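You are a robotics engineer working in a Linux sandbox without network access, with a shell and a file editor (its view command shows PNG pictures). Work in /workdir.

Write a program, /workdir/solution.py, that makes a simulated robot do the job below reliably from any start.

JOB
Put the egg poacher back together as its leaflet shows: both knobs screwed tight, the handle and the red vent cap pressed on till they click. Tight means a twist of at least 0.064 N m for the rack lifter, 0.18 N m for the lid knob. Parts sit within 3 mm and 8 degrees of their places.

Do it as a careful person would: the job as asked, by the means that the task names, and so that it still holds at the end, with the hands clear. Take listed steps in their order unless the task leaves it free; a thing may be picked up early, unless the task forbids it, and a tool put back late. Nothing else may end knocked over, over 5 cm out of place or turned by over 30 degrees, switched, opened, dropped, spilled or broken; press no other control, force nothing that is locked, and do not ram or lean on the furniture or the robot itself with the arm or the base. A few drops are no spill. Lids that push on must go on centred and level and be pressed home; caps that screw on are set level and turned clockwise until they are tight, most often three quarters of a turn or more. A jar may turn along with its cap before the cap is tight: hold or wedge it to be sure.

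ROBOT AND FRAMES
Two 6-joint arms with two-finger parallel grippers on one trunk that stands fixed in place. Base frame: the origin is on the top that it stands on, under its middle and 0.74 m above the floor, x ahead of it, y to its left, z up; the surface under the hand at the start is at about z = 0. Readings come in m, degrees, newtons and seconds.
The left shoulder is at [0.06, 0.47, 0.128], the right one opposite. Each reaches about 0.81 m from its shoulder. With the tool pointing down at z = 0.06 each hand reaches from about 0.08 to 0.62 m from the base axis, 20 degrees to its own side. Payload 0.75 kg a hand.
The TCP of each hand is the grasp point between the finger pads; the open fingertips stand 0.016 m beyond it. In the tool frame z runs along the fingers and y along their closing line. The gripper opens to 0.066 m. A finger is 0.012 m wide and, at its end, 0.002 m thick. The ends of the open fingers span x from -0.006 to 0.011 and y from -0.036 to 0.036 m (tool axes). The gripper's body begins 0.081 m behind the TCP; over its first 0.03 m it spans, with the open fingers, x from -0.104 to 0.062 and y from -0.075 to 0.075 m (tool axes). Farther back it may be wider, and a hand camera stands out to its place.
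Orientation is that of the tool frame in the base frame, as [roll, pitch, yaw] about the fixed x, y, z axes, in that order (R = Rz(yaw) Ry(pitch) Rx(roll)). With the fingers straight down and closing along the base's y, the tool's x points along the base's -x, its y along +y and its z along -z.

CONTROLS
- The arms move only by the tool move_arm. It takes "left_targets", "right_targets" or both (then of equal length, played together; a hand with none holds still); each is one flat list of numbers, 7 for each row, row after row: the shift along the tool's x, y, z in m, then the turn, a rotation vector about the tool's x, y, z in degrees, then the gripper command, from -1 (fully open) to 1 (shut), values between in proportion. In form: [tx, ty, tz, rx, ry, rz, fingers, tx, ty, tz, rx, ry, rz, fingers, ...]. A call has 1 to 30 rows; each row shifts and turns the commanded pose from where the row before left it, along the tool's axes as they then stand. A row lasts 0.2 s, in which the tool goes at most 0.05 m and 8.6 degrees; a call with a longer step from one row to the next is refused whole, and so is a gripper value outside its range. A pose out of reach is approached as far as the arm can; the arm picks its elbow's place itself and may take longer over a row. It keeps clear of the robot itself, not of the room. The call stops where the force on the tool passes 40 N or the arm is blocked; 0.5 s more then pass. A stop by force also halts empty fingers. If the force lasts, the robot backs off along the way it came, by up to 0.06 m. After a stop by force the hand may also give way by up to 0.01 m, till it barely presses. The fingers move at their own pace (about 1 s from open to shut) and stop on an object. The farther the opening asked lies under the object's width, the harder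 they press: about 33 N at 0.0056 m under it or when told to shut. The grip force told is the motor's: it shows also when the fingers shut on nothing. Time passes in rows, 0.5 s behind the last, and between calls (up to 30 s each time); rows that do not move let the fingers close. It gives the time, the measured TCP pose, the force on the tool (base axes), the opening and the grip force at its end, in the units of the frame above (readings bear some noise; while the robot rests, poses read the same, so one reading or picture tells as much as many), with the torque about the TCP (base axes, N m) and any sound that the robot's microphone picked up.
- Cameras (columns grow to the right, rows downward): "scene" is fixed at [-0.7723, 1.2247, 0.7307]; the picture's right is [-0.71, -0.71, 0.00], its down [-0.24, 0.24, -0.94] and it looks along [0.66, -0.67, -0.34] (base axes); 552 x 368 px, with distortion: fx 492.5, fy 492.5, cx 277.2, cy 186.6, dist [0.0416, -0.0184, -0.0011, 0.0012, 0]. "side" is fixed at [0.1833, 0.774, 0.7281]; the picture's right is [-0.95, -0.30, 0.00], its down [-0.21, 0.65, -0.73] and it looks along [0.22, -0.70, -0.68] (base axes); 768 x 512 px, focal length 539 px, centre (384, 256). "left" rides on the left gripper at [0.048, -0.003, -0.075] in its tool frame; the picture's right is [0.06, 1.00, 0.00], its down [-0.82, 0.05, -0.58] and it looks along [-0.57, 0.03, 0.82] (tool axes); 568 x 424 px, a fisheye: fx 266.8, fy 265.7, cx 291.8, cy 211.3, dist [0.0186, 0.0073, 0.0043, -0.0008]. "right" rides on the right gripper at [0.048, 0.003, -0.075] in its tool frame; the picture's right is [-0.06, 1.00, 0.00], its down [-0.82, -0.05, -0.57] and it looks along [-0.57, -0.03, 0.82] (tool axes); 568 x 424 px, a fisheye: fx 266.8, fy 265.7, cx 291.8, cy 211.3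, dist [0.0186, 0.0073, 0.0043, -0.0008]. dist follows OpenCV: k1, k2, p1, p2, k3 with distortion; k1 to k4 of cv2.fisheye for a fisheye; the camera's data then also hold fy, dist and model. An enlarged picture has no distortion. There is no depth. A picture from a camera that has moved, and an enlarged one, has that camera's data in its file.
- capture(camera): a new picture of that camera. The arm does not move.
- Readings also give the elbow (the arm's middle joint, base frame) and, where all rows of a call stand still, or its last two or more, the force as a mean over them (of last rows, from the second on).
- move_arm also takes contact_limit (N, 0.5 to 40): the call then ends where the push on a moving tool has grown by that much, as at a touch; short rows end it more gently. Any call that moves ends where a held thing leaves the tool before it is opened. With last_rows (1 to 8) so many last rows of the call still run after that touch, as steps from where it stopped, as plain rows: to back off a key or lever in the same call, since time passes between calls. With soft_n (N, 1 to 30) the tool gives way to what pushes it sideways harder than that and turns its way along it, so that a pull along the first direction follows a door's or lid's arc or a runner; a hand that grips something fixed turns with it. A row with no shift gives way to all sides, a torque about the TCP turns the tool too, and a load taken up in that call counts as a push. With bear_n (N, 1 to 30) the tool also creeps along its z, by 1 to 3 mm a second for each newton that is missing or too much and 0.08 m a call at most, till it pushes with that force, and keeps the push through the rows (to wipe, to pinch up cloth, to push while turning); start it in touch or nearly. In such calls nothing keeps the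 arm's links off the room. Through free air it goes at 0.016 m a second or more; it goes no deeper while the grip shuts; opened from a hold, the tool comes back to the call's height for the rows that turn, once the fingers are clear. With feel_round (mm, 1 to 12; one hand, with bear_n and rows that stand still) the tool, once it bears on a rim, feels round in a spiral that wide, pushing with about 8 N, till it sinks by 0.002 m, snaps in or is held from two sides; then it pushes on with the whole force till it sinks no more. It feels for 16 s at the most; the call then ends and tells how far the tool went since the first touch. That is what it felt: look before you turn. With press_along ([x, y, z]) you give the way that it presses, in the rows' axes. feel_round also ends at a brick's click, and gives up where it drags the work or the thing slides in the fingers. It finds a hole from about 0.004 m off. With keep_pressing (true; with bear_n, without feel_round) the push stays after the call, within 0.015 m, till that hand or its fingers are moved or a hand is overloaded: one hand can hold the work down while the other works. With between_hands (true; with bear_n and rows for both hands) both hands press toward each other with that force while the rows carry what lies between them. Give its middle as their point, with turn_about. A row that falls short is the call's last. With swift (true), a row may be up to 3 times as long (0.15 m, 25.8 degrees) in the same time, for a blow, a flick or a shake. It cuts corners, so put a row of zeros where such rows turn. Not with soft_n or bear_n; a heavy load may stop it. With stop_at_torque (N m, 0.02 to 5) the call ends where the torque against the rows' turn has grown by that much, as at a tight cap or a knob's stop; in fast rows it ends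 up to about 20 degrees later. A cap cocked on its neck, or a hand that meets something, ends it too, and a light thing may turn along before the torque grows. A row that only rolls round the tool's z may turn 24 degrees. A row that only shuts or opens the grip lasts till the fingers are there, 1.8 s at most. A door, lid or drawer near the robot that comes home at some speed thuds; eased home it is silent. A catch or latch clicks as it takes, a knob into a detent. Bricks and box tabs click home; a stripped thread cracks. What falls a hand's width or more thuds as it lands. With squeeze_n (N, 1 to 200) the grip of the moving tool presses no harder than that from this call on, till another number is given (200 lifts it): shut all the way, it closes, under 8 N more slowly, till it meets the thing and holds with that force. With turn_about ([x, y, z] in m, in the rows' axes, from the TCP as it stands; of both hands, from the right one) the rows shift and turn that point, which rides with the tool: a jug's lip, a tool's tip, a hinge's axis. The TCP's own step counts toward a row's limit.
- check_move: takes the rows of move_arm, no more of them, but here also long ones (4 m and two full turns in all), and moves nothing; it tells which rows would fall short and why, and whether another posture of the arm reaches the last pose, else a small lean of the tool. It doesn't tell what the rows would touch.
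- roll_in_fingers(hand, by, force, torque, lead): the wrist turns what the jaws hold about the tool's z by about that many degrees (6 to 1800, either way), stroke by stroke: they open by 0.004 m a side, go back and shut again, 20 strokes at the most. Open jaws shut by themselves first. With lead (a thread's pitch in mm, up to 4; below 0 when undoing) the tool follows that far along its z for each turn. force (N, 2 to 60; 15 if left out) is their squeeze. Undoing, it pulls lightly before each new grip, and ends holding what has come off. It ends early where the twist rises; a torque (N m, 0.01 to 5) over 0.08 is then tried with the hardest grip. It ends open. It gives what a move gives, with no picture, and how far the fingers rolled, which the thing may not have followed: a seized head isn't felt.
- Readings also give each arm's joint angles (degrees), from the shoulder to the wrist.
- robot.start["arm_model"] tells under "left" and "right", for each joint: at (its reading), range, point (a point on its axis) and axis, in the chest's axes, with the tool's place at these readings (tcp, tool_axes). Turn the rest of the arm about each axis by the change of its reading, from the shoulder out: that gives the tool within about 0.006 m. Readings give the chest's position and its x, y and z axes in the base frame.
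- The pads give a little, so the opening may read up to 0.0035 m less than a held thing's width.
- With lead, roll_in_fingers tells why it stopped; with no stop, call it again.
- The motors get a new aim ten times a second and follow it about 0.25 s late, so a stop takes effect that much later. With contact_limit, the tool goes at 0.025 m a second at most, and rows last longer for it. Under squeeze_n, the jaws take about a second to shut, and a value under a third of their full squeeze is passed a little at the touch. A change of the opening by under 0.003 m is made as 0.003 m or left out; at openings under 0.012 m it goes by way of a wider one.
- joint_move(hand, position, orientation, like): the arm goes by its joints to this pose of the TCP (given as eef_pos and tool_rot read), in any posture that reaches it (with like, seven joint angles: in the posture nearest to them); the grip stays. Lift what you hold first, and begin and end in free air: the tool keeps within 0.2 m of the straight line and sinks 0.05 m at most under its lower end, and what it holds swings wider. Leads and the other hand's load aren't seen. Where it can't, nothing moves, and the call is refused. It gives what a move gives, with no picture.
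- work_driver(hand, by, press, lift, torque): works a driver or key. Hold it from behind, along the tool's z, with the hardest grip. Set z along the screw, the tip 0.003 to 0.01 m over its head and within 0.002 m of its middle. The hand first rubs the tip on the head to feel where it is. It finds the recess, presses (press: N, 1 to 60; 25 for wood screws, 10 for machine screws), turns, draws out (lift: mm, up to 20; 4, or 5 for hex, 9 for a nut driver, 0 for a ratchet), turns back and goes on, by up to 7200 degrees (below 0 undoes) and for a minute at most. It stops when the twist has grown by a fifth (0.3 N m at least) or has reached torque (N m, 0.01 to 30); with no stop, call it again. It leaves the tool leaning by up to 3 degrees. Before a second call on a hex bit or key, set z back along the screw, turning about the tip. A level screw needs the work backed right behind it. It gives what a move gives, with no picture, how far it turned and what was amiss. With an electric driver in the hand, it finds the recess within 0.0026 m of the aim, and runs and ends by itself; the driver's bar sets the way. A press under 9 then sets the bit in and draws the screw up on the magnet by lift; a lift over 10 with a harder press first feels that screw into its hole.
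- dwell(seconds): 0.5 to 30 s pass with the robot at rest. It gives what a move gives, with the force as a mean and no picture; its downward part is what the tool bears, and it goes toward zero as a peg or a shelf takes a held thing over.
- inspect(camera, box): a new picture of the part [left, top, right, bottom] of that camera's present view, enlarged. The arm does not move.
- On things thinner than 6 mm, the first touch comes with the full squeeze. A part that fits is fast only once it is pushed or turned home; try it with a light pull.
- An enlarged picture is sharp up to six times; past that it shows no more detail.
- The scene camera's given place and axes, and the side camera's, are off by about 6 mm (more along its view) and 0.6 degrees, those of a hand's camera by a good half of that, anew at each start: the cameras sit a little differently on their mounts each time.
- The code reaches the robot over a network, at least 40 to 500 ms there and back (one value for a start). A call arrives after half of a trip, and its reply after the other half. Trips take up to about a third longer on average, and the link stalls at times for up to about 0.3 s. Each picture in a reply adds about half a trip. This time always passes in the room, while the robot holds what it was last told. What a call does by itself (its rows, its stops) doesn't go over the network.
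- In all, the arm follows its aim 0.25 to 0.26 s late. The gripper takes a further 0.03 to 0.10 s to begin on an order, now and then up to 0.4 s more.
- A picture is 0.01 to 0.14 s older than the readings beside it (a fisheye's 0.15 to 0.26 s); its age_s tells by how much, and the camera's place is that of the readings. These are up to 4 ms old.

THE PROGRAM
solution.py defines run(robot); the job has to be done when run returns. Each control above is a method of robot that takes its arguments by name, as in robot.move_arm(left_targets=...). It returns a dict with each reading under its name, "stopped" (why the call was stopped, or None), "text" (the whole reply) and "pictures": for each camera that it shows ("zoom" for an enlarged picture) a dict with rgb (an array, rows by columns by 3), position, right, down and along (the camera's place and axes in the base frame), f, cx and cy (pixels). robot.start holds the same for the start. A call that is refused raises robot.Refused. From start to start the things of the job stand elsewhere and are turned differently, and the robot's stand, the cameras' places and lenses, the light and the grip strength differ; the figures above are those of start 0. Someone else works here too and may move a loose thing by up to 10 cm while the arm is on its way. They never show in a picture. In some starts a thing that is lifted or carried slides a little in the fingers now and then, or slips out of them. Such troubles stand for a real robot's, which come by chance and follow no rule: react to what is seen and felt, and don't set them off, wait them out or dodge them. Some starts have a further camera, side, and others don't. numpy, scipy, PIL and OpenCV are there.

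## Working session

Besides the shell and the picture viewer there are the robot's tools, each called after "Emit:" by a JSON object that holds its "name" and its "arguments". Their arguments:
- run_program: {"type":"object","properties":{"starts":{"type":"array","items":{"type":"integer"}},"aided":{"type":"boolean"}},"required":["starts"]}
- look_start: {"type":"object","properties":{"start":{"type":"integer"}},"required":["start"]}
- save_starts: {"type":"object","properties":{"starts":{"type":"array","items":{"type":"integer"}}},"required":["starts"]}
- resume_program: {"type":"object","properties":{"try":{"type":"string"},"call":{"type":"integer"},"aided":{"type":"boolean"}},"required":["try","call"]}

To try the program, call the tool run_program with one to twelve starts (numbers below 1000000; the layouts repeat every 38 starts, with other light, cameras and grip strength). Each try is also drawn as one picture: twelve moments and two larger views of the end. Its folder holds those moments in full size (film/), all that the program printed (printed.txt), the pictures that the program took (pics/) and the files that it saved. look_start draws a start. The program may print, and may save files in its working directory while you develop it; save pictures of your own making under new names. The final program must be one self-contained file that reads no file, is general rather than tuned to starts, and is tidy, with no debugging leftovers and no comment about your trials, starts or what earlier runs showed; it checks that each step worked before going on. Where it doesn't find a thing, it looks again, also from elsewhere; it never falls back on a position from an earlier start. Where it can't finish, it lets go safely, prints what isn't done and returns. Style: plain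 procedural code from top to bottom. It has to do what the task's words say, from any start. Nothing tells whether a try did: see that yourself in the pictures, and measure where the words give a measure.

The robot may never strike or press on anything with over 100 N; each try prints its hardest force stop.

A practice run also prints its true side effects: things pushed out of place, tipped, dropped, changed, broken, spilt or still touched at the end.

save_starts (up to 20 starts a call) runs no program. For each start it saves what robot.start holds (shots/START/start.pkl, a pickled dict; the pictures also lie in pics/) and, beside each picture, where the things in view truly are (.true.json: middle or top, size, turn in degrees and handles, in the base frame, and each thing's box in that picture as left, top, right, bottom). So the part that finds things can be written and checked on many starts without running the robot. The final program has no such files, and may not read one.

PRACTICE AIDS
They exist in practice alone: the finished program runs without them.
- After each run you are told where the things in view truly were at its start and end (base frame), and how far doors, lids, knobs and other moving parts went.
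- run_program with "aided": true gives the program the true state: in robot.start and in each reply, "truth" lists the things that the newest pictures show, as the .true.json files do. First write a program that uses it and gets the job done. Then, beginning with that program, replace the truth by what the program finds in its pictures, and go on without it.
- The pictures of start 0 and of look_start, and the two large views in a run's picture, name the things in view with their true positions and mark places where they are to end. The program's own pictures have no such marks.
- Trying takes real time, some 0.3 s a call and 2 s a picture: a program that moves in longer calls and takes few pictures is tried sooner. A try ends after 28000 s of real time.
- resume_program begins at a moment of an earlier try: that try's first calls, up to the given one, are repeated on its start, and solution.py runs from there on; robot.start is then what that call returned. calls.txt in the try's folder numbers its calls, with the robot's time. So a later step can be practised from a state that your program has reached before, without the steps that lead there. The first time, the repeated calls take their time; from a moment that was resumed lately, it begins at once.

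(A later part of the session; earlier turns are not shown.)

```bash
cd /workdir && cat src/60_handle.py
```

```text
# ---------------------------------------------------------------- getting about

def take_turn(hand):
    """Gives this arm the room by parking the other."""
    other = state.working
    if other not in (None, hand):
        travel(other, survey_pose(other, *SURVEY[-1]))
    state.working = hand


def travel(hand, goal):
    """Goes to a pose up, across and down, high enough for the fingers and their load."""
    take_turn(hand)
    now = tool(hand)
    reach, depth = 0.055, TIP
    if state.load:
        hanging = np.vstack([apply(pose @ state.in_hand, POINTS[state.load.kind]) - place_of(pose) for pose in (now, goal)])
        reach, depth = max(reach, norm(hanging[:, :2]).max() + 0.02), max(depth, -hanging[:, 2].min())
    a, b = polar(hand, now), polar(hand, goal)
    path = [place_of(from_polar(hand, a + (b - a) * t)) for t in np.linspace(0, 1, 30)]
    heights = height_map()
    heights[heights > 0.14] = 0
    under = max(height_at(heights, path + reach * t * heading(way)).max() for way in ANY_YAW for t in np.linspace(0, 1, 6))
    level = max(under, BOARD_TOP) + depth + 0.035
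    start, end = (shift(0, 0, max(level - pose[2, 3], 0)) @ pose for pose in (now, goal))
    for stop in (start, off_mast(start), off_mast(end), end):
        by, rotate = correction(hand, stop)
        if norm(by) > 8 * MM or norm(rotate) > 5 * DEG:
            move(hand, stop, within=0.015, tries=2)
    if end[2, 3] - goal[2, 3] > 5 * MM:
        move(hand, goal, within=8 * MM)


def rise(hand, by):
    move(hand, shift(0, 0, by) @ tool(hand), within=0.012, pace=0.012, tries=2)


# ---------------------------------------------------------------- looking for a part

def vantages(hand, thing, distance, count):
    """Tool poses from which the camera sees a part at a slant, from different sides."""
    middle = middle_of(thing)
    heights, tight, points = height_map([thing, *fitted_to(thing)]), height_map(margin=0.01), hand_points(FULL_OPENING)
    body = apply(thing.pose, POINTS[thing.kind][::5]) + [0, 0, 2 * MM]
    options = []
    for yaw in ANY_YAW:
        for back, up, cost in ((1, 1, 0), (0.7, 1.1, 1.5), (1.3, 1.1, 1.5), (1.1, 1.4, 2), (1.8, 1.3, 5)):
            eye = middle + distance * (np.array([0, 0, up]) - back * heading(yaw))
            pose = tool_at(eye + 0.048 * heading(yaw) - [0, 0, 0.075], yaw)
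            cost += strain(hand, pose)
            if cost < np.inf and is_clear(apply(pose, points) - [0, 0, 0.015], tight):
                options.append([cost + 8 * (1 - in_sight(heights, eye, body).mean()), yaw, pose])
    chosen = []
    while options and len(chosen) < count:
        _, yaw, pose = min(options, key=first)
        chosen.append(pose)
        for option in options:
            option[0] += 10 * max(np.cos(option[1] - yaw), 0) ** 2
    return chosen


def nearest_hand(place):
    return min(HANDS, key=lambda hand: norm(place - SHOULDER[hand]) - 0.04 * (hand == state.working))


def seek(thing, everywhere):
    """Wide pictures from round a part's last place, or of the whole table; the poses that they suggest."""
    views, near = [], nearest_hand(middle_of(thing))
    for hand in HANDS if everywhere else [near]:
        take_turn(hand)
        set_fingers(hand, FULL_OPENING)
        for pose in [survey_pose(hand, *stop) for stop in SURVEY] if everywhere else vantages(hand, thing, 0.22, 3):
            travel(hand, pose)
            views.append(look(hand))
    found = [(score - (not everywhere) * 4 * max(norm(place_of(pose) - place_of(thing.pose)) - 0.12, 0), pose)
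             for score, pose in ranked_candidates(thing.kind, views, thing)]
    return [pose for score, pose in sorted(found, key=first, reverse=True) if score > 0.6]


def examine(thing, hand=None):
    """Finds out from two sides how a part lies; seeks it if it is not where it was."""
    guesses, searches = [thing.pose], [False, True]
    while guesses or searches:
        if not guesses:
            guesses = seek(thing, searches.pop(0))[:2]
            continue
        last, views = thing.pose, []
        set_pose(thing, guesses.pop(0))
        looker = hand or nearest_hand(middle_of(thing))
        take_turn(looker)
        set_fingers(looker, FULL_OPENING)
        for pose in vantages(looker, thing, 0.17 + 0.3 * RADIUS[thing.kind], 2):
            travel(looker, pose)
            views.append(look_at(looker, middle_of(thing), RADIUS[thing.kind] + 0.018))
        if work_out_pose(thing, views):
            return
        set_pose(thing, last)
    raise Trouble(f"the {thing.kind} was not found")


# ---------------------------------------------------------------- picking up and putting down

def refit_held(hand):
    """Looks at the part in the fingers and notes how it lies there."""
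    thing, held, pinch = state.load, state.in_hand, state.grasp.on_tool
    view = look_at(hand, apply(tool(hand), pinch), min(2.2 * RADIUS[thing.kind], 0.12))
    camera = inverse(state.arm[hand].mount)
    down = -tool(hand)[2, :3]
    turns = DEG * np.array([4 if thing.kind == "cup" else 1, 2.5, 2])
    starts = [np.array([0, 0, 0, 0, pitch * DEG, 0, 0]) for pitch in (5, -5, 10, -10, 15, -15, 20, -20)]

    def moved(x):
        return shift(x[6] * down) @ displaced(held, x, pinch)

    def sights(x):
        return [(view, shape, camera @ moved(x)) for shape, _ in layers_of(thing)]

    x, share = fit_firmly(sights, [1.5 * MM, 0.7 * MM, 1 * MM, *turns, 0.1 * MM], windows_from(7 * MM, 0.5 * MM), starts)
    if norm(x[:3]) > 2.2 * MM or share < 0.45:
        # A part that slides in the fingers goes mostly downward.
        slid = fit_firmly(sights, [0.5 * MM, 0.7 * MM, 0.3 * MM, *turns, 6 * MM], windows_from(9 * MM, 0.5 * MM), starts)
        if slid[1] > 0.9 * share:
            x, share = slid
    if share > fit(sights, [1e-6] * 7, [0.5 * MM])[1] + 0.04:
        state.in_hand = moved(x)
    thing.pose = tool(hand) @ state.in_hand
    if share < 0.3:
        raise Trouble(f"the {thing.kind} does not lie in the fingers as it should")


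def pick(thing, way):
    """Takes a part from where it lies and lifts it a little."""
    hand, grasp, thing.pose = way.hand, way.grasp, way.start
    take_turn(hand)
    set_fingers(hand, min(grasp.width + 0.03, FULL_OPENING))
    closing = (thing.pose @ grasp.pose)[:3, 1]
    up = (UP - closing[2] * closing) / np.sqrt(1 - closing[2] ** 2)
    travel(hand, shift(0.045 * up) @ thing.pose @ grasp.pose)
    if refit(thing, [look_at(hand, middle_of(thing), RADIUS[thing.kind] + 0.02)], side=4 * MM, yaw=2 * DEG) < 0.42:
        raise Trouble(f"the {thing.kind} is no longer where it was")
    set_fingers(hand, gap_for(grasp))
    goal = thing.pose @ grasp.pose
    centre_on(hand, goal, within=1.5 * MM, up=up)
    if not sink_to(hand, goal, short=0.8 * MM, up=up):
        relax(hand)
    centre_on(hand, goal, within=1 * MM, tries=2, up=up)
    if norm(correction(hand, goal)[0]) > 6 * MM or height_over(hand, goal) > 4 * MM:
        raise Trouble(f"the fingers did not get round the {thing.kind}")
    held = inverse(tool(hand)) @ thing.pose
    set_fingers(hand, 0)
    if not max(grasp.width - 6 * MM, 1 * MM) < opening(hand) < grasp.width + 3 * MM:
        raise Trouble(f"the fingers did not close on the {thing.kind}")
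    centred = shift(0, -apply(held @ grasp.pose, grasp.on_tool)[1], 0) @ held
    state.load, state.grasp, state.in_hand, state.taken_from = thing, grasp, centred, goal
    rise(hand, 0.03)
    refit_held(hand)


def let_go(hand, play):
    """Opens the fingers by that much and draws them off upward."""
    relax(hand)
    thing, state.load = state.load, None
    thing.pose = tool(hand) @ state.in_hand
    set_fingers(hand, state.grasp.width + play)
    rise(hand, 0.04)
    set_fingers(hand, FULL_OPENING)


def put_down(hand, pose):
    """Sets the part in the fingers down at this pose."""
    travel(hand, shift(0, 0, 0.025) @ pose @ inverse(state.in_hand))
    refit_held(hand)
    sink_to(hand, pose @ inverse(state.in_hand))
    let_go(hand, 0.014)


def set_aside(thing, shared=False, avoid=None):
    """Moves a part to a free spot, well away from the part to avoid; tells whether there was a way to."""
    way = way_aside(thing, ways_to_pick(thing), shared, avoid)
    if way:
        pick(thing, way)
        put_down(way.hand, way.goal)
    return bool(way)


def make_way(thing, shared):
    """Moves a part to a free spot, or else a neighbour that keeps the fingers from it."""
    if set_aside(thing, shared):
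        return
    for other in sorted(loose(), key=lambda other: norm(middle_of(other) - middle_of(thing)) - RADIUS[other.kind])[:3]:
        if other is not thing:
            examine(other)
            if set_aside(other, avoid=thing):
                return
    raise Trouble(f"the {thing.kind} can't be taken as it lies")


def free_the_hand():
    """After trouble: sets down what the working hand holds and draws it back."""
    hand = state.working
    if state.load:
        try:
            relax(hand)
            rise(hand, 0.03)
            thing = state.load
            thing.pose = tool(hand) @ state.in_hand
            grasp = SimpleNamespace(pose=inverse(state.in_hand))
            way = way_aside(thing, [SimpleNamespace(cost=0, hand=hand, grasp=grasp, points=hand_points(gap_for(state.grasp)))])
            goal = way.goal @ grasp.pose if way else state.taken_from
            travel(hand, shift(0, 0, 0.03) @ goal)
            sink_to(hand, goal)
            let_go(hand, 0.014)
            return
        except Trouble:
            state.load = None
    relax(hand)
    set_fingers(hand, opening(hand) + 0.014)
    nudge(hand, np.array([0, 0, 0.05]), rows=4)
```

```bash
cd /workdir && cat src/70_steps.py; cat devlog.py
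```

```text
# ---------------------------------------------------------------- fitting the parts

def fitting(base, seat, entry, rest, press=0, twist=0):
    """A part's base and its seat there; how far above the seat it first meets the base and how far
    it then slides freely (mm); the push (N) or the twist (N m) that takes it home."""
    return SimpleNamespace(base=base, seat=shift(MM * np.array(seat)), entry=entry * MM, rest=rest * MM,
                           press=press, twist=twist)


FITS = {
    "rack": fitting("pan", (0, 0, 28), 30, 0),
    "handle": fitting("pan", (178.5, 0, 36), 12, 5, press=26),
    "cup": fitting("rack", (50, 0, -17.5), 27, 0),
    "lifter": fitting("rack", (0, 0, 8.5), 11, 6, twist=0.11),
    "lid": fitting("pan", (0, 0, 52), 7, 0),
    "cap": fitting("lid", (0, 46, 24.2), 8.5, 1, press=16),
    "guard": fitting("lid", (0, 0, 22.3), 17.5, 0),
    "knob": fitting("lid", (0, 0, 30.3), 10, 5, twist=0.27),
}
PAN_REACH = 0.548               # the pan's axis must be this near the right shoulder for screwing


def bear_down(hand, rows, force, **options):
    send(hand, [np.eye(4)] * rows, bear_n=force, press_along=[float(x) for x in -tool(hand)[2, :3]], **options)


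def offer(hand, base, seat):
    """Slides the part in the fingers onto its seat, as far as it goes freely."""
    thing = state.load
    how = FITS[thing.kind]

    def goal(above):
        return shift(0, 0, above) @ levelled(base.pose) @ seat @ inverse(state.in_hand)

    for _ in range(3):
        back = 0.03 * goal(0)[:3, 0] * [1, 1, 0] * (thing.kind not in STEEL)
        travel(hand, shift(back) @ goal(how.entry + 0.03))
        refit_held(hand)
        view = look_at(hand, apply(goal(0), state.grasp.on_tool), 0.075 if thing.kind in ROUND else 0.15)
        if refit(base, [past_load(view)], side=3 * MM, height=1.5 * MM, yaw=2 * DEG) < 0.33:
            raise Trouble(f"the {base.kind} is no longer where it was")
        move(hand, goal(how.entry + 0.02), tries=1)
        centre_on(hand, goal(0), within=1 * MM)
        sink_to(hand, goal(how.entry + 5 * MM))
        refit_held(hand)
        centre_on(hand, goal(0), within=(1 if thing.kind in ("cup", "rack", "lid") else 0.4) * MM)
        by, rotate = correction(hand, goal(0))
        if norm(by[:2]) > 4 * MM or norm(rotate) > 5 * DEG:
            raise Trouble(f"the {thing.kind} could not be lined up with its seat")
        state.heard = ""
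        end = goal(how.rest + state.grasp.drop)
        enough = max(2.5 * MM, 0.3 * (how.entry - how.rest))
        sink_to(hand, end)
        if height_over(hand, end) > enough and thing.kind not in STEEL:
            relax(hand)
            bear_down(hand, 2, 10, feel_round=3)
        if height_over(hand, end) < enough:
            return
        relax(hand)
        rise(hand, 0.02)
    raise Trouble(f"the {thing.kind} did not go onto the {base.kind}")


def press_home(hand):
    """Presses the part in the fingers straight down till it clicks."""
    kind = state.load.kind
    for force in (FITS[kind].press, 30, 30):
        if "snap" not in state.heard:
            bear_down(hand, 10, force)
    if "snap" not in state.heard:
        raise Trouble(f"the {kind} did not click")


def check_seat(hand, thing, base, seat):
    """Looks whether a part that has been let go sits where it should."""
    view = look_at(hand, middle_of(thing), max(RADIUS[thing.kind] + 0.03, 0.08))
    thing.pose = base.pose @ seat
    refit(base, [view], side=3 * MM, yaw=1 * DEG)
    thing.pose = base.pose @ seat
    share = refit(thing, [view], side=3 * MM, height=2.5 * MM, tilt=2 * DEG)
    miss = inverse(base.pose @ seat) @ thing.pose
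    if share < 0.4 or norm(place_of(miss)[:2]) > 5 * MM or miss[2, 3] > 4 * MM or tilt_of(miss) > 4 * DEG:
        raise Trouble(f"the {thing.kind} does not sit right")


def fit_part(thing, seats):
    """One attempt to take a loose part to one of these seats; tells whether it is there now."""
    how = FITS[thing.kind]
    base = the(how.base)
    examine(thing)
    way = best_way([way for way in ways_to_pick(thing) if way.grasp.fits], [base.pose @ seat for seat in seats])
    if way is None:
        make_way(thing, shared=True)
        return False
    seat = inverse(base.pose) @ way.goal
    pick(thing, way)
    offer(way.hand, base, seat)
    if how.press:
        press_home(way.hand)
    let_go(way.hand, 0.009 if thing.kind == "cup" else 0.02)
    if how.press:
        thing.pose = base.pose @ seat
    else:
        check_seat(way.hand, thing, base, shift(0, 0, how.rest) @ seat)
    thing.base = base
    return True


def persist(what, attempt, *arguments):
    """Repeats an attempt till it tells of success, clearing up after each trouble."""
    troubles, shaken = 0, False
    for _ in range(12):
        try:
            if shaken:
                shaken = False
                examine(the("lid") if the("lid").base else the("pan"))
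            if attempt(*arguments):
                return
        except Trouble as trouble:
            print(f"{what}: {trouble}")
            free_the_hand()
            troubles, shaken = troubles + 1, True
            if troubles == 5:
                break
    raise Trouble(f"{what} could not be done")


def install(kind, thing=None, seat=None):
    seats = twins(kind, FITS[kind].seat if seat is None else seat)
    persist(f"fitting the {kind}", fit_part, thing or the(kind), seats)


# ---------------------------------------------------------------- moving the pan

def in_the_way(goal):
    """The room that the pan and its handle need to stand at the goal, and the parts in that room."""
    pan = the("pan")
    path = [make_thing("pan", shift(t * (place_of(goal) - place_of(pan.pose))) @ pan.pose) for t in (0.3, 0.65, 1)]
    room = path + [make_thing("handle", goal @ FITS["handle"].seat)]
    blockers = []
    for thing in loose():
        tall = height_map(state.things, extra=path if thing.kind == "handle" else room) > 0.045
        near = CELL * cv2.distanceTransform((~tall | (height_map(state.things) > 0.045)).astype(np.uint8), cv2.DIST_L2, 5)
        if height_at(near, apply(thing.pose, POINTS[thing.kind])).min() < 6 * MM or height_at(near, middle_of(thing)) < 0.032:
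            blockers.append(thing)
    return room, blockers


def pan_goal():
    """Where the right arm can turn the knobs: near the pan's place, with little in the way."""
    pan = the("pan")
    out = (place_of(pan.pose) - SHOULDER["right"]) * [1, 1, 0]
    if 0.4 < norm(out) < PAN_REACH + 6 * MM:
        return pan.pose
    steps = [PAN_REACH * heading(bearing(out) + swing * DEG) - out for swing in (0, 1, -1, 2, -2, 3, -3)]
    best = min(steps, key=lambda step: norm(step) / 0.015 + len(in_the_way(shift(step) @ pan.pose)[1]))
    return shift(best) @ pan.pose


def drag_pan(goal):
    """Pinches the pan's rim and draws it to the goal."""
    pan, hand = the("pan"), "right"
    step = place_of(goal) - place_of(pan.pose)
    way = heading(bearing(step))
    pinch = min((tool_at(0.0965 * way + [0, 0, 0.052], bearing(way) + side * np.pi / 2) @ shift(-0.0035, 0, -0.011)
                 for side in (1, -1)), key=lambda pose: strain(hand, shift(place_of(pan.pose)) @ pose))
    travel(hand, shift(place_of(pan.pose) + [0, 0, 0.045]) @ pinch)
    if refit(pan, [look(hand)], side=3 * MM, yaw=1 * DEG) < 0.3:
        raise Trouble("the pan is no longer where it was")
    set_fingers(hand, 0.02)
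    start = shift(place_of(pan.pose)) @ pinch
    centre_on(hand, start, within=1.5 * MM)
    sink_to(hand, start)
    set_fingers(hand, 0)
    start = tool(hand)
    for _ in range(20):
        by = correction(hand, shift(step) @ start)[0]
        if norm(by[:2]) < 2 * MM or not nudge(hand, by * min(1, 0.012 / norm(by)), rows=2):
            break
    set_pose(pan, shift((place_of(tool(hand)) - place_of(start)) * [1, 1, 0]) @ pan.pose)
    relax(hand)
    set_fingers(hand, 0.02)
    rise(hand, 0.04)


def place_pan():
    """One round of clearing the pan's way and drawing it into reach; tells whether it stands there."""
    examine(the("pan"), "right")
    goal = pan_goal()
    state.reserved, blockers = in_the_way(goal)
    for thing in blockers:
        examine(thing)
        if among(thing, in_the_way(goal)[1]):
            make_way(thing, shared=False)
    if in_the_way(goal)[1]:
        return False
    if goal is the("pan").pose:
        return True
    drag_pan(goal)
    return False


# ---------------------------------------------------------------- screwing

HEAD = {"lifter": (0.025, 0.021), "knob": (0.028, 0.037)}      # the TCP's height over the foot; the width
BEARING = {"lifter": 5, "knob": 9}      # the push (N) while a knob is run down
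STROKE = 255 * DEG


def stand_over(thing, roll):
    """Brings the open fingers round a knob, on its axis, with the wrist at this roll."""
    hand = "right"
    place = place_of(thing.pose) + [0, 0, HEAD[thing.kind][0]]
    if abs(wrist_roll(hand) - roll) > 10 * DEG:
        roll_to(hand, roll, 23 * DEG)
    goal = tool_at(place, yaw_of(tool(hand) @ DOWN))
    if tool(hand)[2, 3] < place[2] - 2 * MM:
        move(hand, shift(0, 0, 3 * MM) @ goal, within=3 * MM, tries=2)
    centre_on(hand, goal, within=0.8 * MM)
    sink_to(hand, goal, short=1.5 * MM, most=8)


def stroke(thing, angle, pace, force, twist):
    """Grips a knob, turns it bearing down, opens and turns back; tells whether the twist stopped it."""
    hand, count = "right", round(angle / pace)
    back = int(angle / (23.5 * DEG)) + 1
    loose_grip = grip_for(HEAD[thing.kind][1] + 0.013)
    rows = ([(np.eye(4), 1)] + [(spin(angle / count), 1)] * count + [(shift(0, 0, -3 * MM), loose_grip)]
            + [(spin(-angle / back), loose_grip)] * back)
    if play(hand, rows, bear_n=force, stop_at_torque=twist):
        return False
    reason = state.reply["stopped"]
    state.arm[hand].grip = 1
    relax(hand)
    set_fingers(hand, HEAD[thing.kind][1] + 0.013)
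    if "torque" not in reason:
        raise Trouble(f"the hand was stopped: {reason}")
    return True


def come_over(thing):
    """Brings the right hand over a knob and looks where that stands."""
    hand, base = "right", thing.base
    out = place_of(thing.pose) - SHOULDER[hand]
    take_turn(hand)
    set_fingers(hand, FULL_OPENING)
    travel(hand, tool_at(place_of(thing.pose) + [0, 0, 0.065] - 0.02 * heading(bearing(out)), bearing(out)))
    if refit(thing, [look_at(hand, middle_of(thing), 0.045)], side=3 * MM, height=0.5 * MM) < 0.4:
        raise Trouble(f"the {thing.kind} is not on the {base.kind}")
    move(hand, tool_at(place_of(thing.pose) + [0, 0, 0.05], bearing(out)), tries=1)
    set_fingers(hand, HEAD[thing.kind][1] + 0.013)


def is_tight(thing):
    """Tries a knob with a slow turn, pressing its base down firmly; tells whether that met the twist needed."""
    stand_over(thing, -30 * DEG)
    return stroke(thing, 50 * DEG, 2 * DEG, 15, FITS[thing.kind].twist)


def screw_down(thing):
    """Turns a knob till it is tight."""
    how = FITS[thing.kind]
    come_over(thing)
    lowest = (thing.base.pose @ how.seat)[2, 3]
    for _ in range(16):
        stand_over(thing, -STROKE / 2)
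        if stroke(thing, STROKE, 15 * DEG, BEARING[thing.kind], 0.8 * how.twist) and is_tight(thing):
            thing.pose[2, 3] = lowest
            rise("right", 0.035)
            return True
        thing.pose[2, 3] = max(thing.pose[2, 3] - 0.7 * MM, lowest)
    raise Trouble(f"the {thing.kind} does not get tight")


def square_up(thing):
    """Looks how a knob's base is turned to the pan; if it is off, lifts it by the knob, turns it and tightens again."""
    hand, base, pan = "right", thing.base, the("pan")
    examine(base, hand)
    off = wrap(yaw_of(base.pose) - yaw_of(pan.pose), np.pi / 2 if base.kind == "rack" else 2 * np.pi)
    if abs(off) < 3.5 * DEG:
        return True
    come_over(thing)
    stand_over(thing, -off / 2)
    set_fingers(hand, 0)
    start = tool(hand)
    for _ in range(8):
        if height_over(hand, start) < 1.5 * MM:
            nudge(hand, 2.5 * MM * UP)
    roll_to(hand, wrist_roll(hand) + off, 5 * DEG)
    set_pose(base, base.pose @ spin(-off))
    sink_to(hand, start @ spin(off), short=0.5 * MM, most=8)
    relax(hand)
    set_fingers(hand, HEAD[thing.kind][1] + 0.013)
    tight = is_tight(thing)
    rise(hand, 0.035)
    if not tight:
        screw_down(thing)
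    return False


def screw_on(kind):
    install(kind)
    persist(f"tightening the {kind}", screw_down, the(kind))
    persist(f"squaring the {FITS[kind].base}", square_up, the(kind))


# ---------------------------------------------------------------- the job

def install_cups():
    """The cups nearest to the right arm go into the holes farthest from the left one."""
    seats = [spin(yaw) @ FITS["cup"].seat for yaw in ANY_YAW[3::6]]
    seats.sort(key=lambda seat: -norm(place_of(the("rack").pose @ seat) - SHOULDER["left"]))
    for seat in seats:
        install("cup", min(loose("cup"), key=lambda cup: norm(middle_of(cup) - SHOULDER["right"])), seat)


def install_rack():
    examine(the("pan"), "right")
    install("rack")


def install_handle():
    persist("bringing the pan into reach", place_pan)
    install("handle")
    state.reserved = []
    examine(the("rack"), "right")


def install_lid():
    examine(the("pan"), "left")
    install("lid")


STEPS = [("finding the parts", lambda: find_all(calibrate())), ("the rack", install_rack), ("the handle", install_handle),
         ("the cups", install_cups), ("the rack lifter", lambda: screw_on("lifter")), ("the lid", install_lid),
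         ("the vent cap", lambda: install("cap")), ("the finger guard", lambda: install("guard")),
         ("the lid knob", lambda: screw_on("knob"))]


def run(robot):
    begin(robot)
    for done, (name, step) in enumerate(STEPS):
        try:
            step()
        except Trouble as trouble:
            print(f"Stopped: {trouble}. Not done: {', '.join(name for name, _ in STEPS[done:])}.")
            break
    else:
        print("The egg poacher is put together.")
    if state.working:
        travel(state.working, survey_pose(state.working, *SURVEY[-1]))


# ---- development only
import pickle, time, sys, os, traceback
np.set_printoptions(suppress=True,linewidth=220,precision=1)
_log=open('log.txt','w')
def log(*a):
    print(f"[{state.reply['time']:.0f}]",*a,file=_log); _log.flush()
def P(pose): return f"{place_of(pose)/MM} tilt{tilt_onto(pose[:3,2]*np.sign(pose[2,2]))[:2]/DEG} yaw{yaw_of(pose if pose[2,2]>0 else pose@DOWN)/DEG:.1f}{'' if pose[2,2]>0 else 'v'}"
def H(hand):
    r=state.reply; return f"{P(tool(hand))} F{r[hand+'_wrist_force']} T{r[hand+'_torque']} w{r[hand+'_width']} {r.get('stopped') or ''}"
def slim(v):
    d=dict(vars(v)); [d.pop(k,0) for k in ('image','free','heights')]; d['rgb']=cv2.imencode('.png',v.rgb)[1]; return d
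_n=[0]
def overlay(view,items):
    im=view.rgb.copy()
    for c in cv2.findContours(view.free.astype(np.uint8),cv2.RETR_LIST,cv2.CHAIN_APPROX_NONE)[0]: cv2.polylines(im,[c],True,(0,120,255),1)
    for shape,T in items:
        uv=to_pixels(view,apply(T,outline(shape,T)[0]))
        for u,v in uv[is_free(view,uv)]: cv2.circle(im,(int(u*16),int(v*16)),10,(255,0,255),-1,cv2.LINE_AA,4)
    return im
def snap(name,view,thing=None):
    items=[(s,inverse(view.camera)@o.pose) for s,o in layers_of(thing)] if thing else []
    _n[0]+=1; cv2.imwrite(f'{_n[0]:03d}_{name}.jpg',overlay(view,items)[...,::-1]); return _n[0]
def frozen(): return pickle.loads(pickle.dumps({k:v for k,v in vars(state).items() if k not in('robot','reply','arm')}))
def keep(name,thing,views,before,**more):
    pickle.dump(dict(state=before,index=next((i for i,t in enumerate(state.things) if t is thing),None),views=[slim(v) for v in views],arm={h:(a.offsets,a.mount,a.read_mount,a.cast) for h,a in state.arm.items()},truth=_last.get('truth'),**more),open(f'{_n[0]:03d}_{name}.pkl','wb'))
_last={}
def wrap_fn(name):
    def deco(f):
        g=globals()[name]; globals()[name]=lambda *a,**k: f(g,*a,**k)
    return deco
def vs_truth(thing):
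    m=apply(thing.pose,[0,0,POINTS[thing.kind][:,2].max()/2]); T=[t for t in _last.get('truth') or [] if t['name'].split()[-1]==thing.kind]
    if not T: return ''
    t=min(T,key=lambda t:norm(np.array(t['centre'])-m)); return f"true{((np.array(t['centre'])-m)/MM).round().astype(int)} t{t['tilt']}"
@wrap_fn('refit')
def _(g,thing,views,**k):
    old=thing.pose; b=frozen(); s=g(thing,views,**k); n=snap('fit_'+thing.kind,views[0],thing); keep('fit_'+thing.kind,thing,views,b,k=k)
    log(f'#{n} refit',thing.kind,f'{s:.2f}',(place_of(thing.pose)-place_of(old))/MM,'->',P(thing.pose)); return s
@wrap_fn('work_out_pose')
def _(g,thing,views):
    old=thing.pose; b=frozen(); t=time.time(); _last['yaw']=None; s=g(thing,views)
    for v in views: n=snap('exam_'+thing.kind,v,thing)
    keep('exam_'+thing.kind,thing,views,b)
    log(f'#{n} exam',thing.kind,s,_last.pop('sh',''),'key',_last['yaw'],(place_of(thing.pose)-place_of(old))/MM,'->',P(thing.pose),vs_truth(thing)); return s
@wrap_fn('has_its_colour')
def _(g,views,kind,pose): r=g(views,kind,pose); _last['sh']=f'{share_of(edge_hits(views,SHAPES[kind],pose,0.8*MM)):.2f}'+('' if r else ' COLOUR'); return r
@wrap_fn('find_yaw')
def _(g,*a): s=g(*a); _last['yaw']=round(float(s),2); return s
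@wrap_fn('find_all')
def _(g,views):
    keep('survey',None,views,frozen()); g(views)
    for t in state.things: log('found',t.kind,P(t.pose))
@wrap_fn('calibrate_joints')
def _(g,*a):
    r=g(*a); log('calibration',round(r[0],2),{h:(r[1][h][0]/DEG).round(1).tolist() for h in HANDS},P(r[2]),'cast',[round(float(a.cast),2) for a in state.arm.values()]); return r
@wrap_fn('ranked_candidates')
def _(g,kind,views,without=None):
    r=g(kind,views,without)
    if without:
        for v in views[:3]: n=snap('seek_'+kind,v)
        keep('seek_'+kind,without,views,frozen()); log(f'#{n} SEEK',kind,[(round(float(s),2),(place_of(p)/MM).round().tolist()) for s,p in r])
    return r
@wrap_fn('look_at')
def _(g,*a): _last['v']=g(*a); return _last['v']
@wrap_fn('fit_firmly')
def _(g,*a): r=g(*a); _last['share']=r[1]; return r
@wrap_fn('refit_held')
def _(g,hand):
    old=state.in_hand; thing=state.load; p=apply(inverse(old),state.grasp.on_tool); b=frozen()
    try: g(hand)
    finally:
        n=snap('held_'+thing.kind,_last['v'],thing); keep('held_'+thing.kind,thing,[_last['v']],b)
        log(f'#{n} held',thing.kind,f"{_last['share']:.2f}",(apply(state.in_hand,p)-apply(old,p))/MM,rotation_vector(state.in_hand@inverse(old))/DEG,'w',opening(hand),vs_truth(thing))
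@wrap_fn('pick')
def _(g,thing,way):
    log('PICK',thing.kind,way.hand,f'cost {way.cost:.1f} w{way.grasp.width}',P(way.start@way.grasp.pose),'=>',P(way.goal@way.grasp.pose)); g(thing,way)
@wrap_fn('sink_to')
def _(g,hand,goal,**k):
    _last['F']=[]; _last['goal']=goal; r=g(hand,goal,**k); log('  sink',r,correction(hand,goal)[0]/MM,' '.join(_last.pop('F'))); return r
@wrap_fn('nudge')
def _(g,hand,*a,**k):
    r=g(hand,*a,**k)
    if 'F' in _last: _last['F'].append(f"{-correction(hand,_last['goal'])[0][2]/MM:.0f}:{state.reply[hand+'_wrist_force'][2]:.0f}")
    return r
@wrap_fn('stroke')
def _(g,thing,*a):
    z=tool('right')[:3,3]/MM; r=g(thing,*a); log('  stroke',r,'from',z,round(wrist_roll('right')/DEG),H('right')); return r
@wrap_fn('free_the_hand')
def _(g):
    log('TROUBLE',sys.exc_info()[1],H(state.working))
    try: snap('trouble',look(state.working))
    except Trouble as t: log('   and',t)
    g()
@wrap_fn('drag_pan')
def _(g,goal): log('DRAG',(place_of(goal)-place_of(the('pan').pose))/MM); g(goal)
@wrap_fn('make_way')
def _(g,thing,shared): log('MAKE WAY',thing.kind,shared); g(thing,shared)
class Counted:
    def __init__(s,r,n=0): s.r=r; s.n=n; s.start=r.start; s.Refused=r.Refused
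    def __getattr__(s,k):
        def f(**a):
            out=getattr(s.r,k)(**a); s.n+=1
            if k in('capture','inspect'): _last['truth']=out.get('truth')
            else:
                extra=[l for l in out.get('text','').split('\n') if l and not l.startswith(('left_','right_','chest','time','stops so far','right joints','left joints'))]
                if extra: print('   call',s.n,{x:y for x,y in a.items() if 'targets' not in x and x!='press_along'},'|',' / '.join(extra).replace('; the commanded pose is now the measured one',''),file=_log)
            return out
        return f
def checkpoint(name):
    state.reply=state.robot.move_arm(right_targets=[0,0,0,0,0,0,state.arm['right'].grip])
    d={k:v for k,v in vars(state).items() if k not in('robot','reply')}; d['n']=state.robot.n
    pickle.dump(d,open(f'cp_{name}.pkl','wb')); log('CHECKPOINT',name,'call',state.robot.n)
def restore(robot,f):
    d=pickle.load(open('/workdir/runs/'+f,'rb')); state.robot=Counted(robot,d.pop('n')); vars(state).update(d); state.reply=robot.start
_run=run
_begin=begin
RESUME=LAST=None
def run(robot):
    global begin
    steps=list(STEPS)
    def wrapped(k,f):
        def step():
            t=time.time(); log('=== STEP',k,steps[k][0]); f(); checkpoint(k+1); log(f'    real {time.time()-t:.0f}s')
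        return step
    STEPS[:]=[(n,wrapped(k,f)) for k,(n,f) in enumerate(steps)]
    if LAST: STEPS[:]=STEPS[:LAST]
    if RESUME:
        STEPS[:]=STEPS[RESUME[1]:RESUME[2]]; begin=lambda r: restore(r,f'{RESUME[0]}/cp_{RESUME[1]}.pkl'); 
    else: begin=lambda r: _begin(Counted(r))
    try: _run(robot)
    except Exception: print(traceback.format_exc(),file=_log); _log.flush(); raise
```

```bash
cd /workdir && cat dev.py tmp/t4.py; sed -n 1,400p runs/028_start18/log.txt | cut -c1-220 | grep -v "stroke\|call " | sed -n 95,175p
```

```text
import pickle, glob, json, sys, time
sys.path.insert(0,'/workdir')
from core import *
import core
np.set_printoptions(suppress=True,linewidth=200,precision=2)
def load(f): return pickle.load(open(f,'rb'))
def fake(s): begin(SimpleNamespace(start=load(f'/workdir/shots/{s}/start.pkl')))
def oldview(f,h):
    p=load(f); return locate_view(make_view(h,p,p['r'][h+'_width']))
def truths(s):
    th={}
    for f in sorted(glob.glob(f'/workdir/shots/{s}/pics/*.true.json')):
        for t in json.load(open(f))['things']: th[(t['name'],tuple(t['centre']))]=t
    return list(th.values())
def overlay(view,items,sc=1,mask=True,local=False):
    im=cv2.resize(view.rgb,None,fx=sc,fy=sc,interpolation=cv2.INTER_CUBIC)
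    if mask:
        for c in cv2.findContours(cv2.resize(view.free.astype(np.uint8),None,fx=sc,fy=sc),cv2.RETR_LIST,cv2.CHAIN_APPROX_NONE)[0]: cv2.polylines(im,[c],True,(0,120,255),1)
    for shape,pose in items:
        T=pose if local else inverse(view.camera)@pose
        uv=to_pixels(view,apply(T,outline(shape,T)[0]))
        for u,v in uv[is_free(view,uv)]: cv2.circle(im,(int(((u+.5)*sc-.5)*16),int(((v+.5)*sc-.5)*16)),12,(255,0,255),-1,cv2.LINE_AA,4)
    return im
def sheet(ims,out='/workdir/tmp/a.png',cols=3,w=None):
    w=w or ims[0].shape[1]; ims=[cv2.resize(i,(w,int(i.shape[0]*w/i.shape[1])),interpolation=cv2.INTER_AREA) for i in ims]; h=max(i.shape[0] for i in ims)
    W=np.zeros((h*((len(ims)+cols-1)//cols),w*cols,3),np.uint8)
    for k,i in enumerate(ims): W[k//cols*h:k//cols*h+i.shape[0],k%cols*w:k%cols*w+w]=i
    cv2.imwrite(out,W[...,::-1])
def unslim(d):
    v=SimpleNamespace(**{**d,'heights':None}); v.image=cv2.GaussianBlur(np.sqrt(v.rgb.astype(np.float32) + 8), (0, 0), 0.7); return v
def load_survey(d,verbose=False):
    S=load(d+'/survey.pkl'); begin(SimpleNamespace(start=S['start']))
    V=[unslim(v) for v in S['views']]; T=[unslim(v) for v in S['tips']]
    sh=[calibrate_mount(h,[v for v in V[::2]+T if v.hand==h]) for h in HANDS]
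    V=[locate_view(v) for v in V]
    share,arms,board=calibrate_joints(V,state.board)
    for h in HANDS: state.arm[h].offsets,state.arm[h].mount=arms[h]
    state.board=board
    if verbose:
        print(d,np.array(sh),round(share,2),place_of(board)/MM,round(yaw_of(board)/DEG,2))
        for h in HANDS: a=state.arm[h]; print('  ',h,a.offsets/DEG,(place_of(a.mount)-place_of(a.read_mount))/MM,rotation_vector(a.mount@inverse(a.read_mount))/DEG)
    return [locate_view(v) for v in V],[locate_view(v) for v in T],S['start'].get('truth')
def load_close(d):
    S=load(d+'/close.pkl'); begin(SimpleNamespace(start=S['start']))
    for h in HANDS: state.arm[h].offsets,state.arm[h].mount=S['arm'][h]
    state.board=S['board']
    return [locate_view(unslim(v)) for v in S['views']],{k:[locate_view(unslim(v)) for v in vs] for k,vs in S['close'].items()},S['start']['truth']
def truth_pose(tr,name,k=0):
    t=sorted([t for t in tr if t['name']==name],key=lambda t:t['centre'][1])[k]
    return shift(t['centre'][0],t['centre'][1],t['foot_top_z'][0])@spin(t['yaw']*DEG)
def truth_list(tr):
    b=[t for t in tr if t['name']=='poacher board'][0]
    off=state.board@inverse(shift(b['centre'][0],b['centre'][1],0)@spin((b['yaw']+90)*DEG)); out=[]
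    for t in tr:
        k=t['name'].split()[-1]
        if k in SHAPES: out.append((k,off@shift(t['centre'][0],t['centre'][1],t['foot_top_z'][0])@spin(t['yaw']*DEG+(np.pi/2 if k=='cup' else 0))@shift(-.016 if k=='pan' else 0),t['tilt']))
    return out
def surveys():
    for s in (0,2,9,14): yield s,load_survey(f'runs/011_start{s}')[0]
    for s in (20,27): yield s,load_close(f'runs/012_start{s}')[0]
def unslim(d):
    d=dict(d)
    if d['rgb'].ndim<3: d['rgb']=cv2.imdecode(d['rgb'],1)
    v=SimpleNamespace(**{**d,'heights':None}); v.image=cv2.GaussianBlur(np.sqrt(v.rgb.astype(np.float32) + 8), (0, 0), 0.7); return v
def load_kept(f):
    """a pkl written by devlog.keep -> (thing, views, record)"""
    D=load(glob.glob('/workdir/runs/'+f)[0]); vars(state).update(D['state'])
    state.arm={h:SimpleNamespace(offsets=a[0],mount=a[1],read_mount=a[2],grip=-1,cast=a[3] if len(a)>3 else 1.05) for h,a in D['arm'].items()}
    return (state.things[D['index']] if D['index'] is not None else None),[locate_view(unslim(v)) for v in D['views']],D
def recalibrate(run):
    _,V,D=load_kept(run+'/000_survey.pkl'); state.board=shift(.35,0,0)
    for a in state.arm.values(): a.offsets=np.zeros(6); a.mount=a.read_mount
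    F=[calibrate_mount(h,[v for v in V if v.hand==h]) for h in HANDS]; V=[locate_view(v) for v in V]
    m0={h:state.arm[h].mount for h in HANDS}
    share,arms,state.board=calibrate_joints(V,F)
    for h in HANDS: state.arm[h].offsets,state.arm[h].mount=arms[h]
    return [locate_view(v) for v in V],F,share,m0
from dev import *
import core,re
from collections import defaultdict
def true_mid(D,kind,near):
    b=[t for t in D['truth'] if t['name']=='poacher board']
    c=[np.array(t['centre']) for t in D['truth'] if t['name'].split()[-1]==kind]
    return min(c,key=lambda c:norm(c-near)) if c else None
for run in sys.argv[1:]:
    R=defaultdict(list)
    for f in sorted(glob.glob(f'runs/{run}/*_held_*.pkl')+glob.glob(f'runs/{run}/*_fit_*.pkl')+glob.glob(f'runs/{run}/*_exam_*.pkl')):
        th,V,D=load_kept(f[5:]); what=f.split('/')[-1].split('_')[1]
        if what=='held':
            core.look_at=lambda *a: V[0]; core.tool=lambda h: V[0].tool
            try: refit_held(V[0].hand)
            except Trouble: continue
        elif what=='fit':
            if refit(th,V,**D['k'])<.4: continue
        elif not work_out_pose(th,V): continue
        m=apply(th.pose,[0,0,POINTS[th.kind][:,2].max()/2]); t=true_mid(D,th.kind,m)
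        if t is None or tilt_of(th.pose)>6*DEG: continue
        R[th.kind].append(f"{what[0]}{V[0].hand[0]}{(m-t)[2]/MM:+.1f}")
    print(run)
    for k,v in R.items(): print('  ',k,' '.join(v))
[568]   sink False [-0.7  0.1 -1.5] 22:4 14:5 7:4 3:4 2:10 2:11 2:14
[575] #60 refit rack 0.88 [-2.   1.8  0.3] -> [369.3 -30.8  40.9] tilt[0.  0.2] yaw91.1
[575] #61 refit cup 0.87 [-1.7  2.2  1. ] -> [331.4   6.1  24.7] tilt[0.4 0.9] yaw135.2
[576]     real 145s
[576] === STEP 4 the rack lifter
[590] #63 exam lifter True 0.94 key None [0.5 0.5 1.5] -> [ 275.3 -138.7   13.4] tilt[0. 0.] yaw2.6 true[ 2  6 -2] t0
[590] PICK lifter right cost 0.6 w0.021 [ 276.9 -135.6   40.4] tilt[0. 0.] yaw62.6v => [371.1 -27.8  76.4] tilt[0.  0.2] yaw61.1v
[598] #64 refit lifter 0.83 [-0.3  1.3 -0.3] -> [ 275.  -137.4   13.1] tilt[-0.  0.] yaw62.8
[609]   sink True [ 1.4 -0.3 -0.7] 32:4 21:6 11:6 5:5 2:4 1:5
[615] #65 held lifter 0.92 [0.4 0.1 0.4] [-0.   0.1  0.1] w 0.019 true[ 2  5 -1] t0
[621] #66 held lifter 0.94 [-0.2 -0.1 -0.2] [-0.1  1.   0. ] w 0.019 true[ 2  6 -1] t0
[622] #67 refit rack 0.88 [-0.7  1.3 -0.1] -> [368.6 -29.5  40.9] tilt[-0.1  0.4] yaw91.3
[628]   sink True [ 1.4 -0.7  1.7] 2:4 -2:3
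[630] #68 held lifter 0.92 [0. 0. 0.] [ 0. -0. -0.] w 0.019 true[ 1  6 -1] t1
[637]   sink True [-0.9 -0.2 -1. ] 2:2 1:4
[643] #69 refit rack 0.78 [ 0.9 -0.1  0.3] -> [369.5 -29.6  41.2] tilt[-0.1  0.4] yaw91.8
[643] #70 refit lifter 0.97 [-0.5 -0.4  0.6] -> [369.1 -30.   56.4] tilt[-1.   0.4] yaw62.3
[649] #71 refit lifter 0.95 [0.4 0.2 0.1] -> [369.5 -29.8  56.4] tilt[-1.   0.4] yaw61.8
[661]   sink True [ 1.8 -0.3  0.5] 34:6 21:6 11:5 4:3 3:4 -1:0
[672]   sink True [ 0.2  0.7 -0. ] 
[682]   sink True [-0.8 -0.7 -1.4] 1:2
[693]   sink True [-0.2 -0.7 -1.2] 
[704]   sink True [-0.4 -0.5  1.1] 5:3 2:5 -1:3
[718]   sink True [0.1 0.  3.9] 4:-3 4:2 2:5 -4:4
[733]   sink True [-0.8 -0.4  2.6] 6:1 5:-2 3:6 2:5 -3:4
[745]   sink True [ 0.5 -1.5  0.7] 4:3 2:3 -1:5
[758]   sink True [ 0.5 -0.2  1. ] 7:2 5:5 2:6 -1:5
[774]   sink True [ 0.5 -0.2  2.8] 5:2 5:1 5:5 2:4 -3:5
[790] #73 exam rack True 0.77 key 0.63 [0.2 3.  0.4] -> [369.7 -26.6  41.6] tilt[-0.  -0.1] yaw89.1 true[ 2  7 -1] t0
[793]     real 142s
[793] === STEP 5 the lid
[804] #75 exam pan True 0.81 key 0.81 [-4.7  0.1  0. ] -> [370.2 -28.   13.2] tilt[-0.1 -0.1] yaw-89.4 true[ 1 -9 -1] t0
[815] #77 exam lid True 0.75 key 0.74 [0.9 0.2 1.1] -> [413.1 243.2  13.4] tilt[-0.2  0. ] yaw-90.6 true[-3  7 -1] t0
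[815] PICK lid left cost 3.1 w0.006 [413.  243.4  56. ] tilt[-14.4 -14. ] yaw-45.6v => [369.9 -27.7 107.8] tilt[-14.1 -14.4] yaw-44.4v
[822] #78 refit lid 0.95 [ 0.2 -0.6 -1. ] -> [413.3 242.6  12.4] tilt[ 0.  -0.2] yaw-90.6
[832]   sink True [0.6 0.9 1.3] 46:4 38:6 26:5 14:5 7:5 2:2 2:4 -1:4
[839] #79 held lid 0.84 [ 0.   0.2 -0. ] [-0.1 -1.4  0.2] w 0.005 true[-3  7  0] t1
[846] #80 held lid 0.49 [1.4 0.2 0.9] [ 0.3  3.8 -0.4] w 0.005 true[ 2  6 -9] t1
[847] #81 refit pan 0.98 [-0.3 -0.3 -0.4] -> [369.9 -28.2  12.9] tilt[-0.1  0. ] yaw-89.4
[851]   sink True [-0.3 -0.2  4.1] 
[852] #82 held lid 0.50 [-0.5 -0.2  0.6] [ 0.2  3.2 -0.3] w 0.005 true[ 1  6 -9] t0
[866]   sink False [-0.7  0.6 -7.6] 8:1 8:4 8:-2 8:7 8:6 8:10 8:7 8:12 8:8 8:11 8:15
[875] #83 held lid 0.49 [ 0.7  0.2 -0.3] [ 0.1 -0.3 -0.2] w 0.005 true[ 2  5 -8] t4
[877] #84 refit pan 0.84 [-0.4  0.9 -0.2] -> [369.4 -27.3  12.7] tilt[-0.1  0.1] yaw-89.3
[890]   sink True [ 0.4 -1.2  3.3] 11:-2 8:-0 6:-0 6:-1 6:0 6:-1 6:3 5:2 4:-1 2:3 -3:-4
[891] #85 held lid 0.52 [-1.1 -0.1  1. ] [-0.1  4.1  0.2] w 0.005 true[ 1  7 -8] t0
[900]   sink False [-0.6  0.2 -7.2] 7:7 7:9 7:11 7:13 7:11 7:16
[908] #86 held lid 0.47 [-0.1  0.3  0.2] [ 0.1  0.3 -0.4] w 0.005 true[ 1  6 -7] t4
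[909] #87 refit pan 0.83 [-0.8  1.1 -0. ] -> [368.6 -26.3  12.6] tilt[-0.2  0.1] yaw-89.2
[917]   sink True [ 0.  -0.6 -0.6] 15:-0 13:0 12:2 8:1 4:-4 1:1
[918] #88 held lid 0.51 [-0.4 -0.   0.5] [-0.2  2.4  0.5] w 0.005 true[ 0  6 -8] t2
[933]   sink False [-0.3  1.4 -7. ] 7:5 7:7 7:5 7:7 7:12 7:11 7:12 7:11 7:10 7:15
[938] TROUBLE the lid did not go onto the pan [363.6 -21.7 124.7] tilt[-20.7 -21.8] yaw-44.6v F[-3.2, 6.9, -8.1] T[-0.16, -0.03, -0.04] w0.005 
[951]   sink False [ -2.9   2.5 -10.2] 19:2 11:3 10:13 10:21
[969] #91 exam pan True 0.92 key 0.78 [-3.5  3.5  1.1] -> [365.2 -22.8  13.7] tilt[-0.1  0.1] yaw-88.8 true[ 2 -9 -2] t0
[982] #93 exam lid True 0.71 key 0.74 [-1.7  0.3 -8.6] -> [319.3 209.5  13.4] tilt[-0.   0.1] yaw-88.9 true[-2  5 -1] t0
[982] PICK lid left cost 3.1 w0.006 [319.2 209.6  56. ] tilt[-13.9 -14.3] yaw-43.9v => [365.3 -22.5 108.3] tilt[-14.  -14.3] yaw-43.7v
[989] #94 refit lid 0.96 [ 0.7 -0.3 -1. ] -> [320.  209.3  12.3] tilt[ 0.1 -0.1] yaw-89.4
[1000]   sink True [-0.4  0.2 -0.6] 40:4 31:6 18:6 9:5 4:3 2:6 1:7
[1005] #95 held lid 0.96 [-0.5  0.3 -0.5] [-0.1 -1.4  0.1] w 0.005 true[-3  6  0] t1
[1011] #96 held lid 0.97 [ 0.3  0.  -0.1] [-0.  -0.2  0. ] w 0.005 true[1 6 0] t0
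[1013] #97 refit pan 0.96 [ 1.1 -0.4 -1. ] -> [366.3 -23.2  12.7] tilt[-0.1  0.1] yaw-89.0
[1019]   sink True [-0.3 -0.8 -0.8] 10:1 4:2 1:-1
[1020] #98 held lid 0.86 [0. 0. 0.] [-0. -0.  0.] w 0.005 true[0 6 0] t1
[1025]   sink True [-1.1 -0.5  0.5] 9:2 4:4 2:3 -1:7
[1032] #99 refit pan 0.31 [2.7 2.2 0.3] -> [368.9 -21.   13. ] tilt[-0.1  0.1] yaw-89.0
[1032] #100 refit lid 0.93 [-2.1 -1.9 -0.8] -> [366.9 -22.7  64.2] tilt[-0.1 -0.1] yaw-88.7
[1034]     real 198s
[1034] === STEP 6 the vent cap
[1048] #102 exam cap True 0.84 key None [0.8 1.5 2.2] -> [276.9 409.9  13.1] tilt[ 0. -0.] yaw-0.1 true[-5  4  0] t0
[1048] PICK cap left cost 5.1 w0.015 [276.9 410.4  32.6] tilt[-20.   0.] yaw-90.1v => [412.5 -21.2 108. ] tilt[-17.2 -10.5] yaw-58.7v
[1055] #103 refit cap 0.79 [ 0.3 -0.8 -0. ] -> [277.3 409.1  13.1] tilt[-0. -0.] yaw-90.2
[1066]   sink True [-0.1 -0.1  1.2] 37:5 25:6 12:5 6:5 3:5 1:5 -1:8
[1071] #104 held cap 0.53 [0. 0. 0.] [0. 0. 0.] w 0.0135 true[-6  6  0] t0
[1078] #105 held cap 0.58 [1.3 0.4 0.1] [-0.1  0.6  0.1] w 0.0135 true[ 0  6 -1] t2
[1079] #106 refit lid 0.80 [-0.  -0.5  0.2] -> [366.8 -23.2  64.5] tilt[-0.1 -0. ] yaw-88.6
[1085]   sink True [-0.1  0.5  1. ] 12:5 3:5 -1:2
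[1086] #107 held cap 0.58 [0. 0. 0.] [-0.  0. -0.] w 0.0135 true[0 8 0] t0
[1092]   sink True [ 0.2 -0.1 -0.9] 7:5 4:5 3:3 1:5
[1102]     real 42s
[1102] === STEP 7 the finger guard
```

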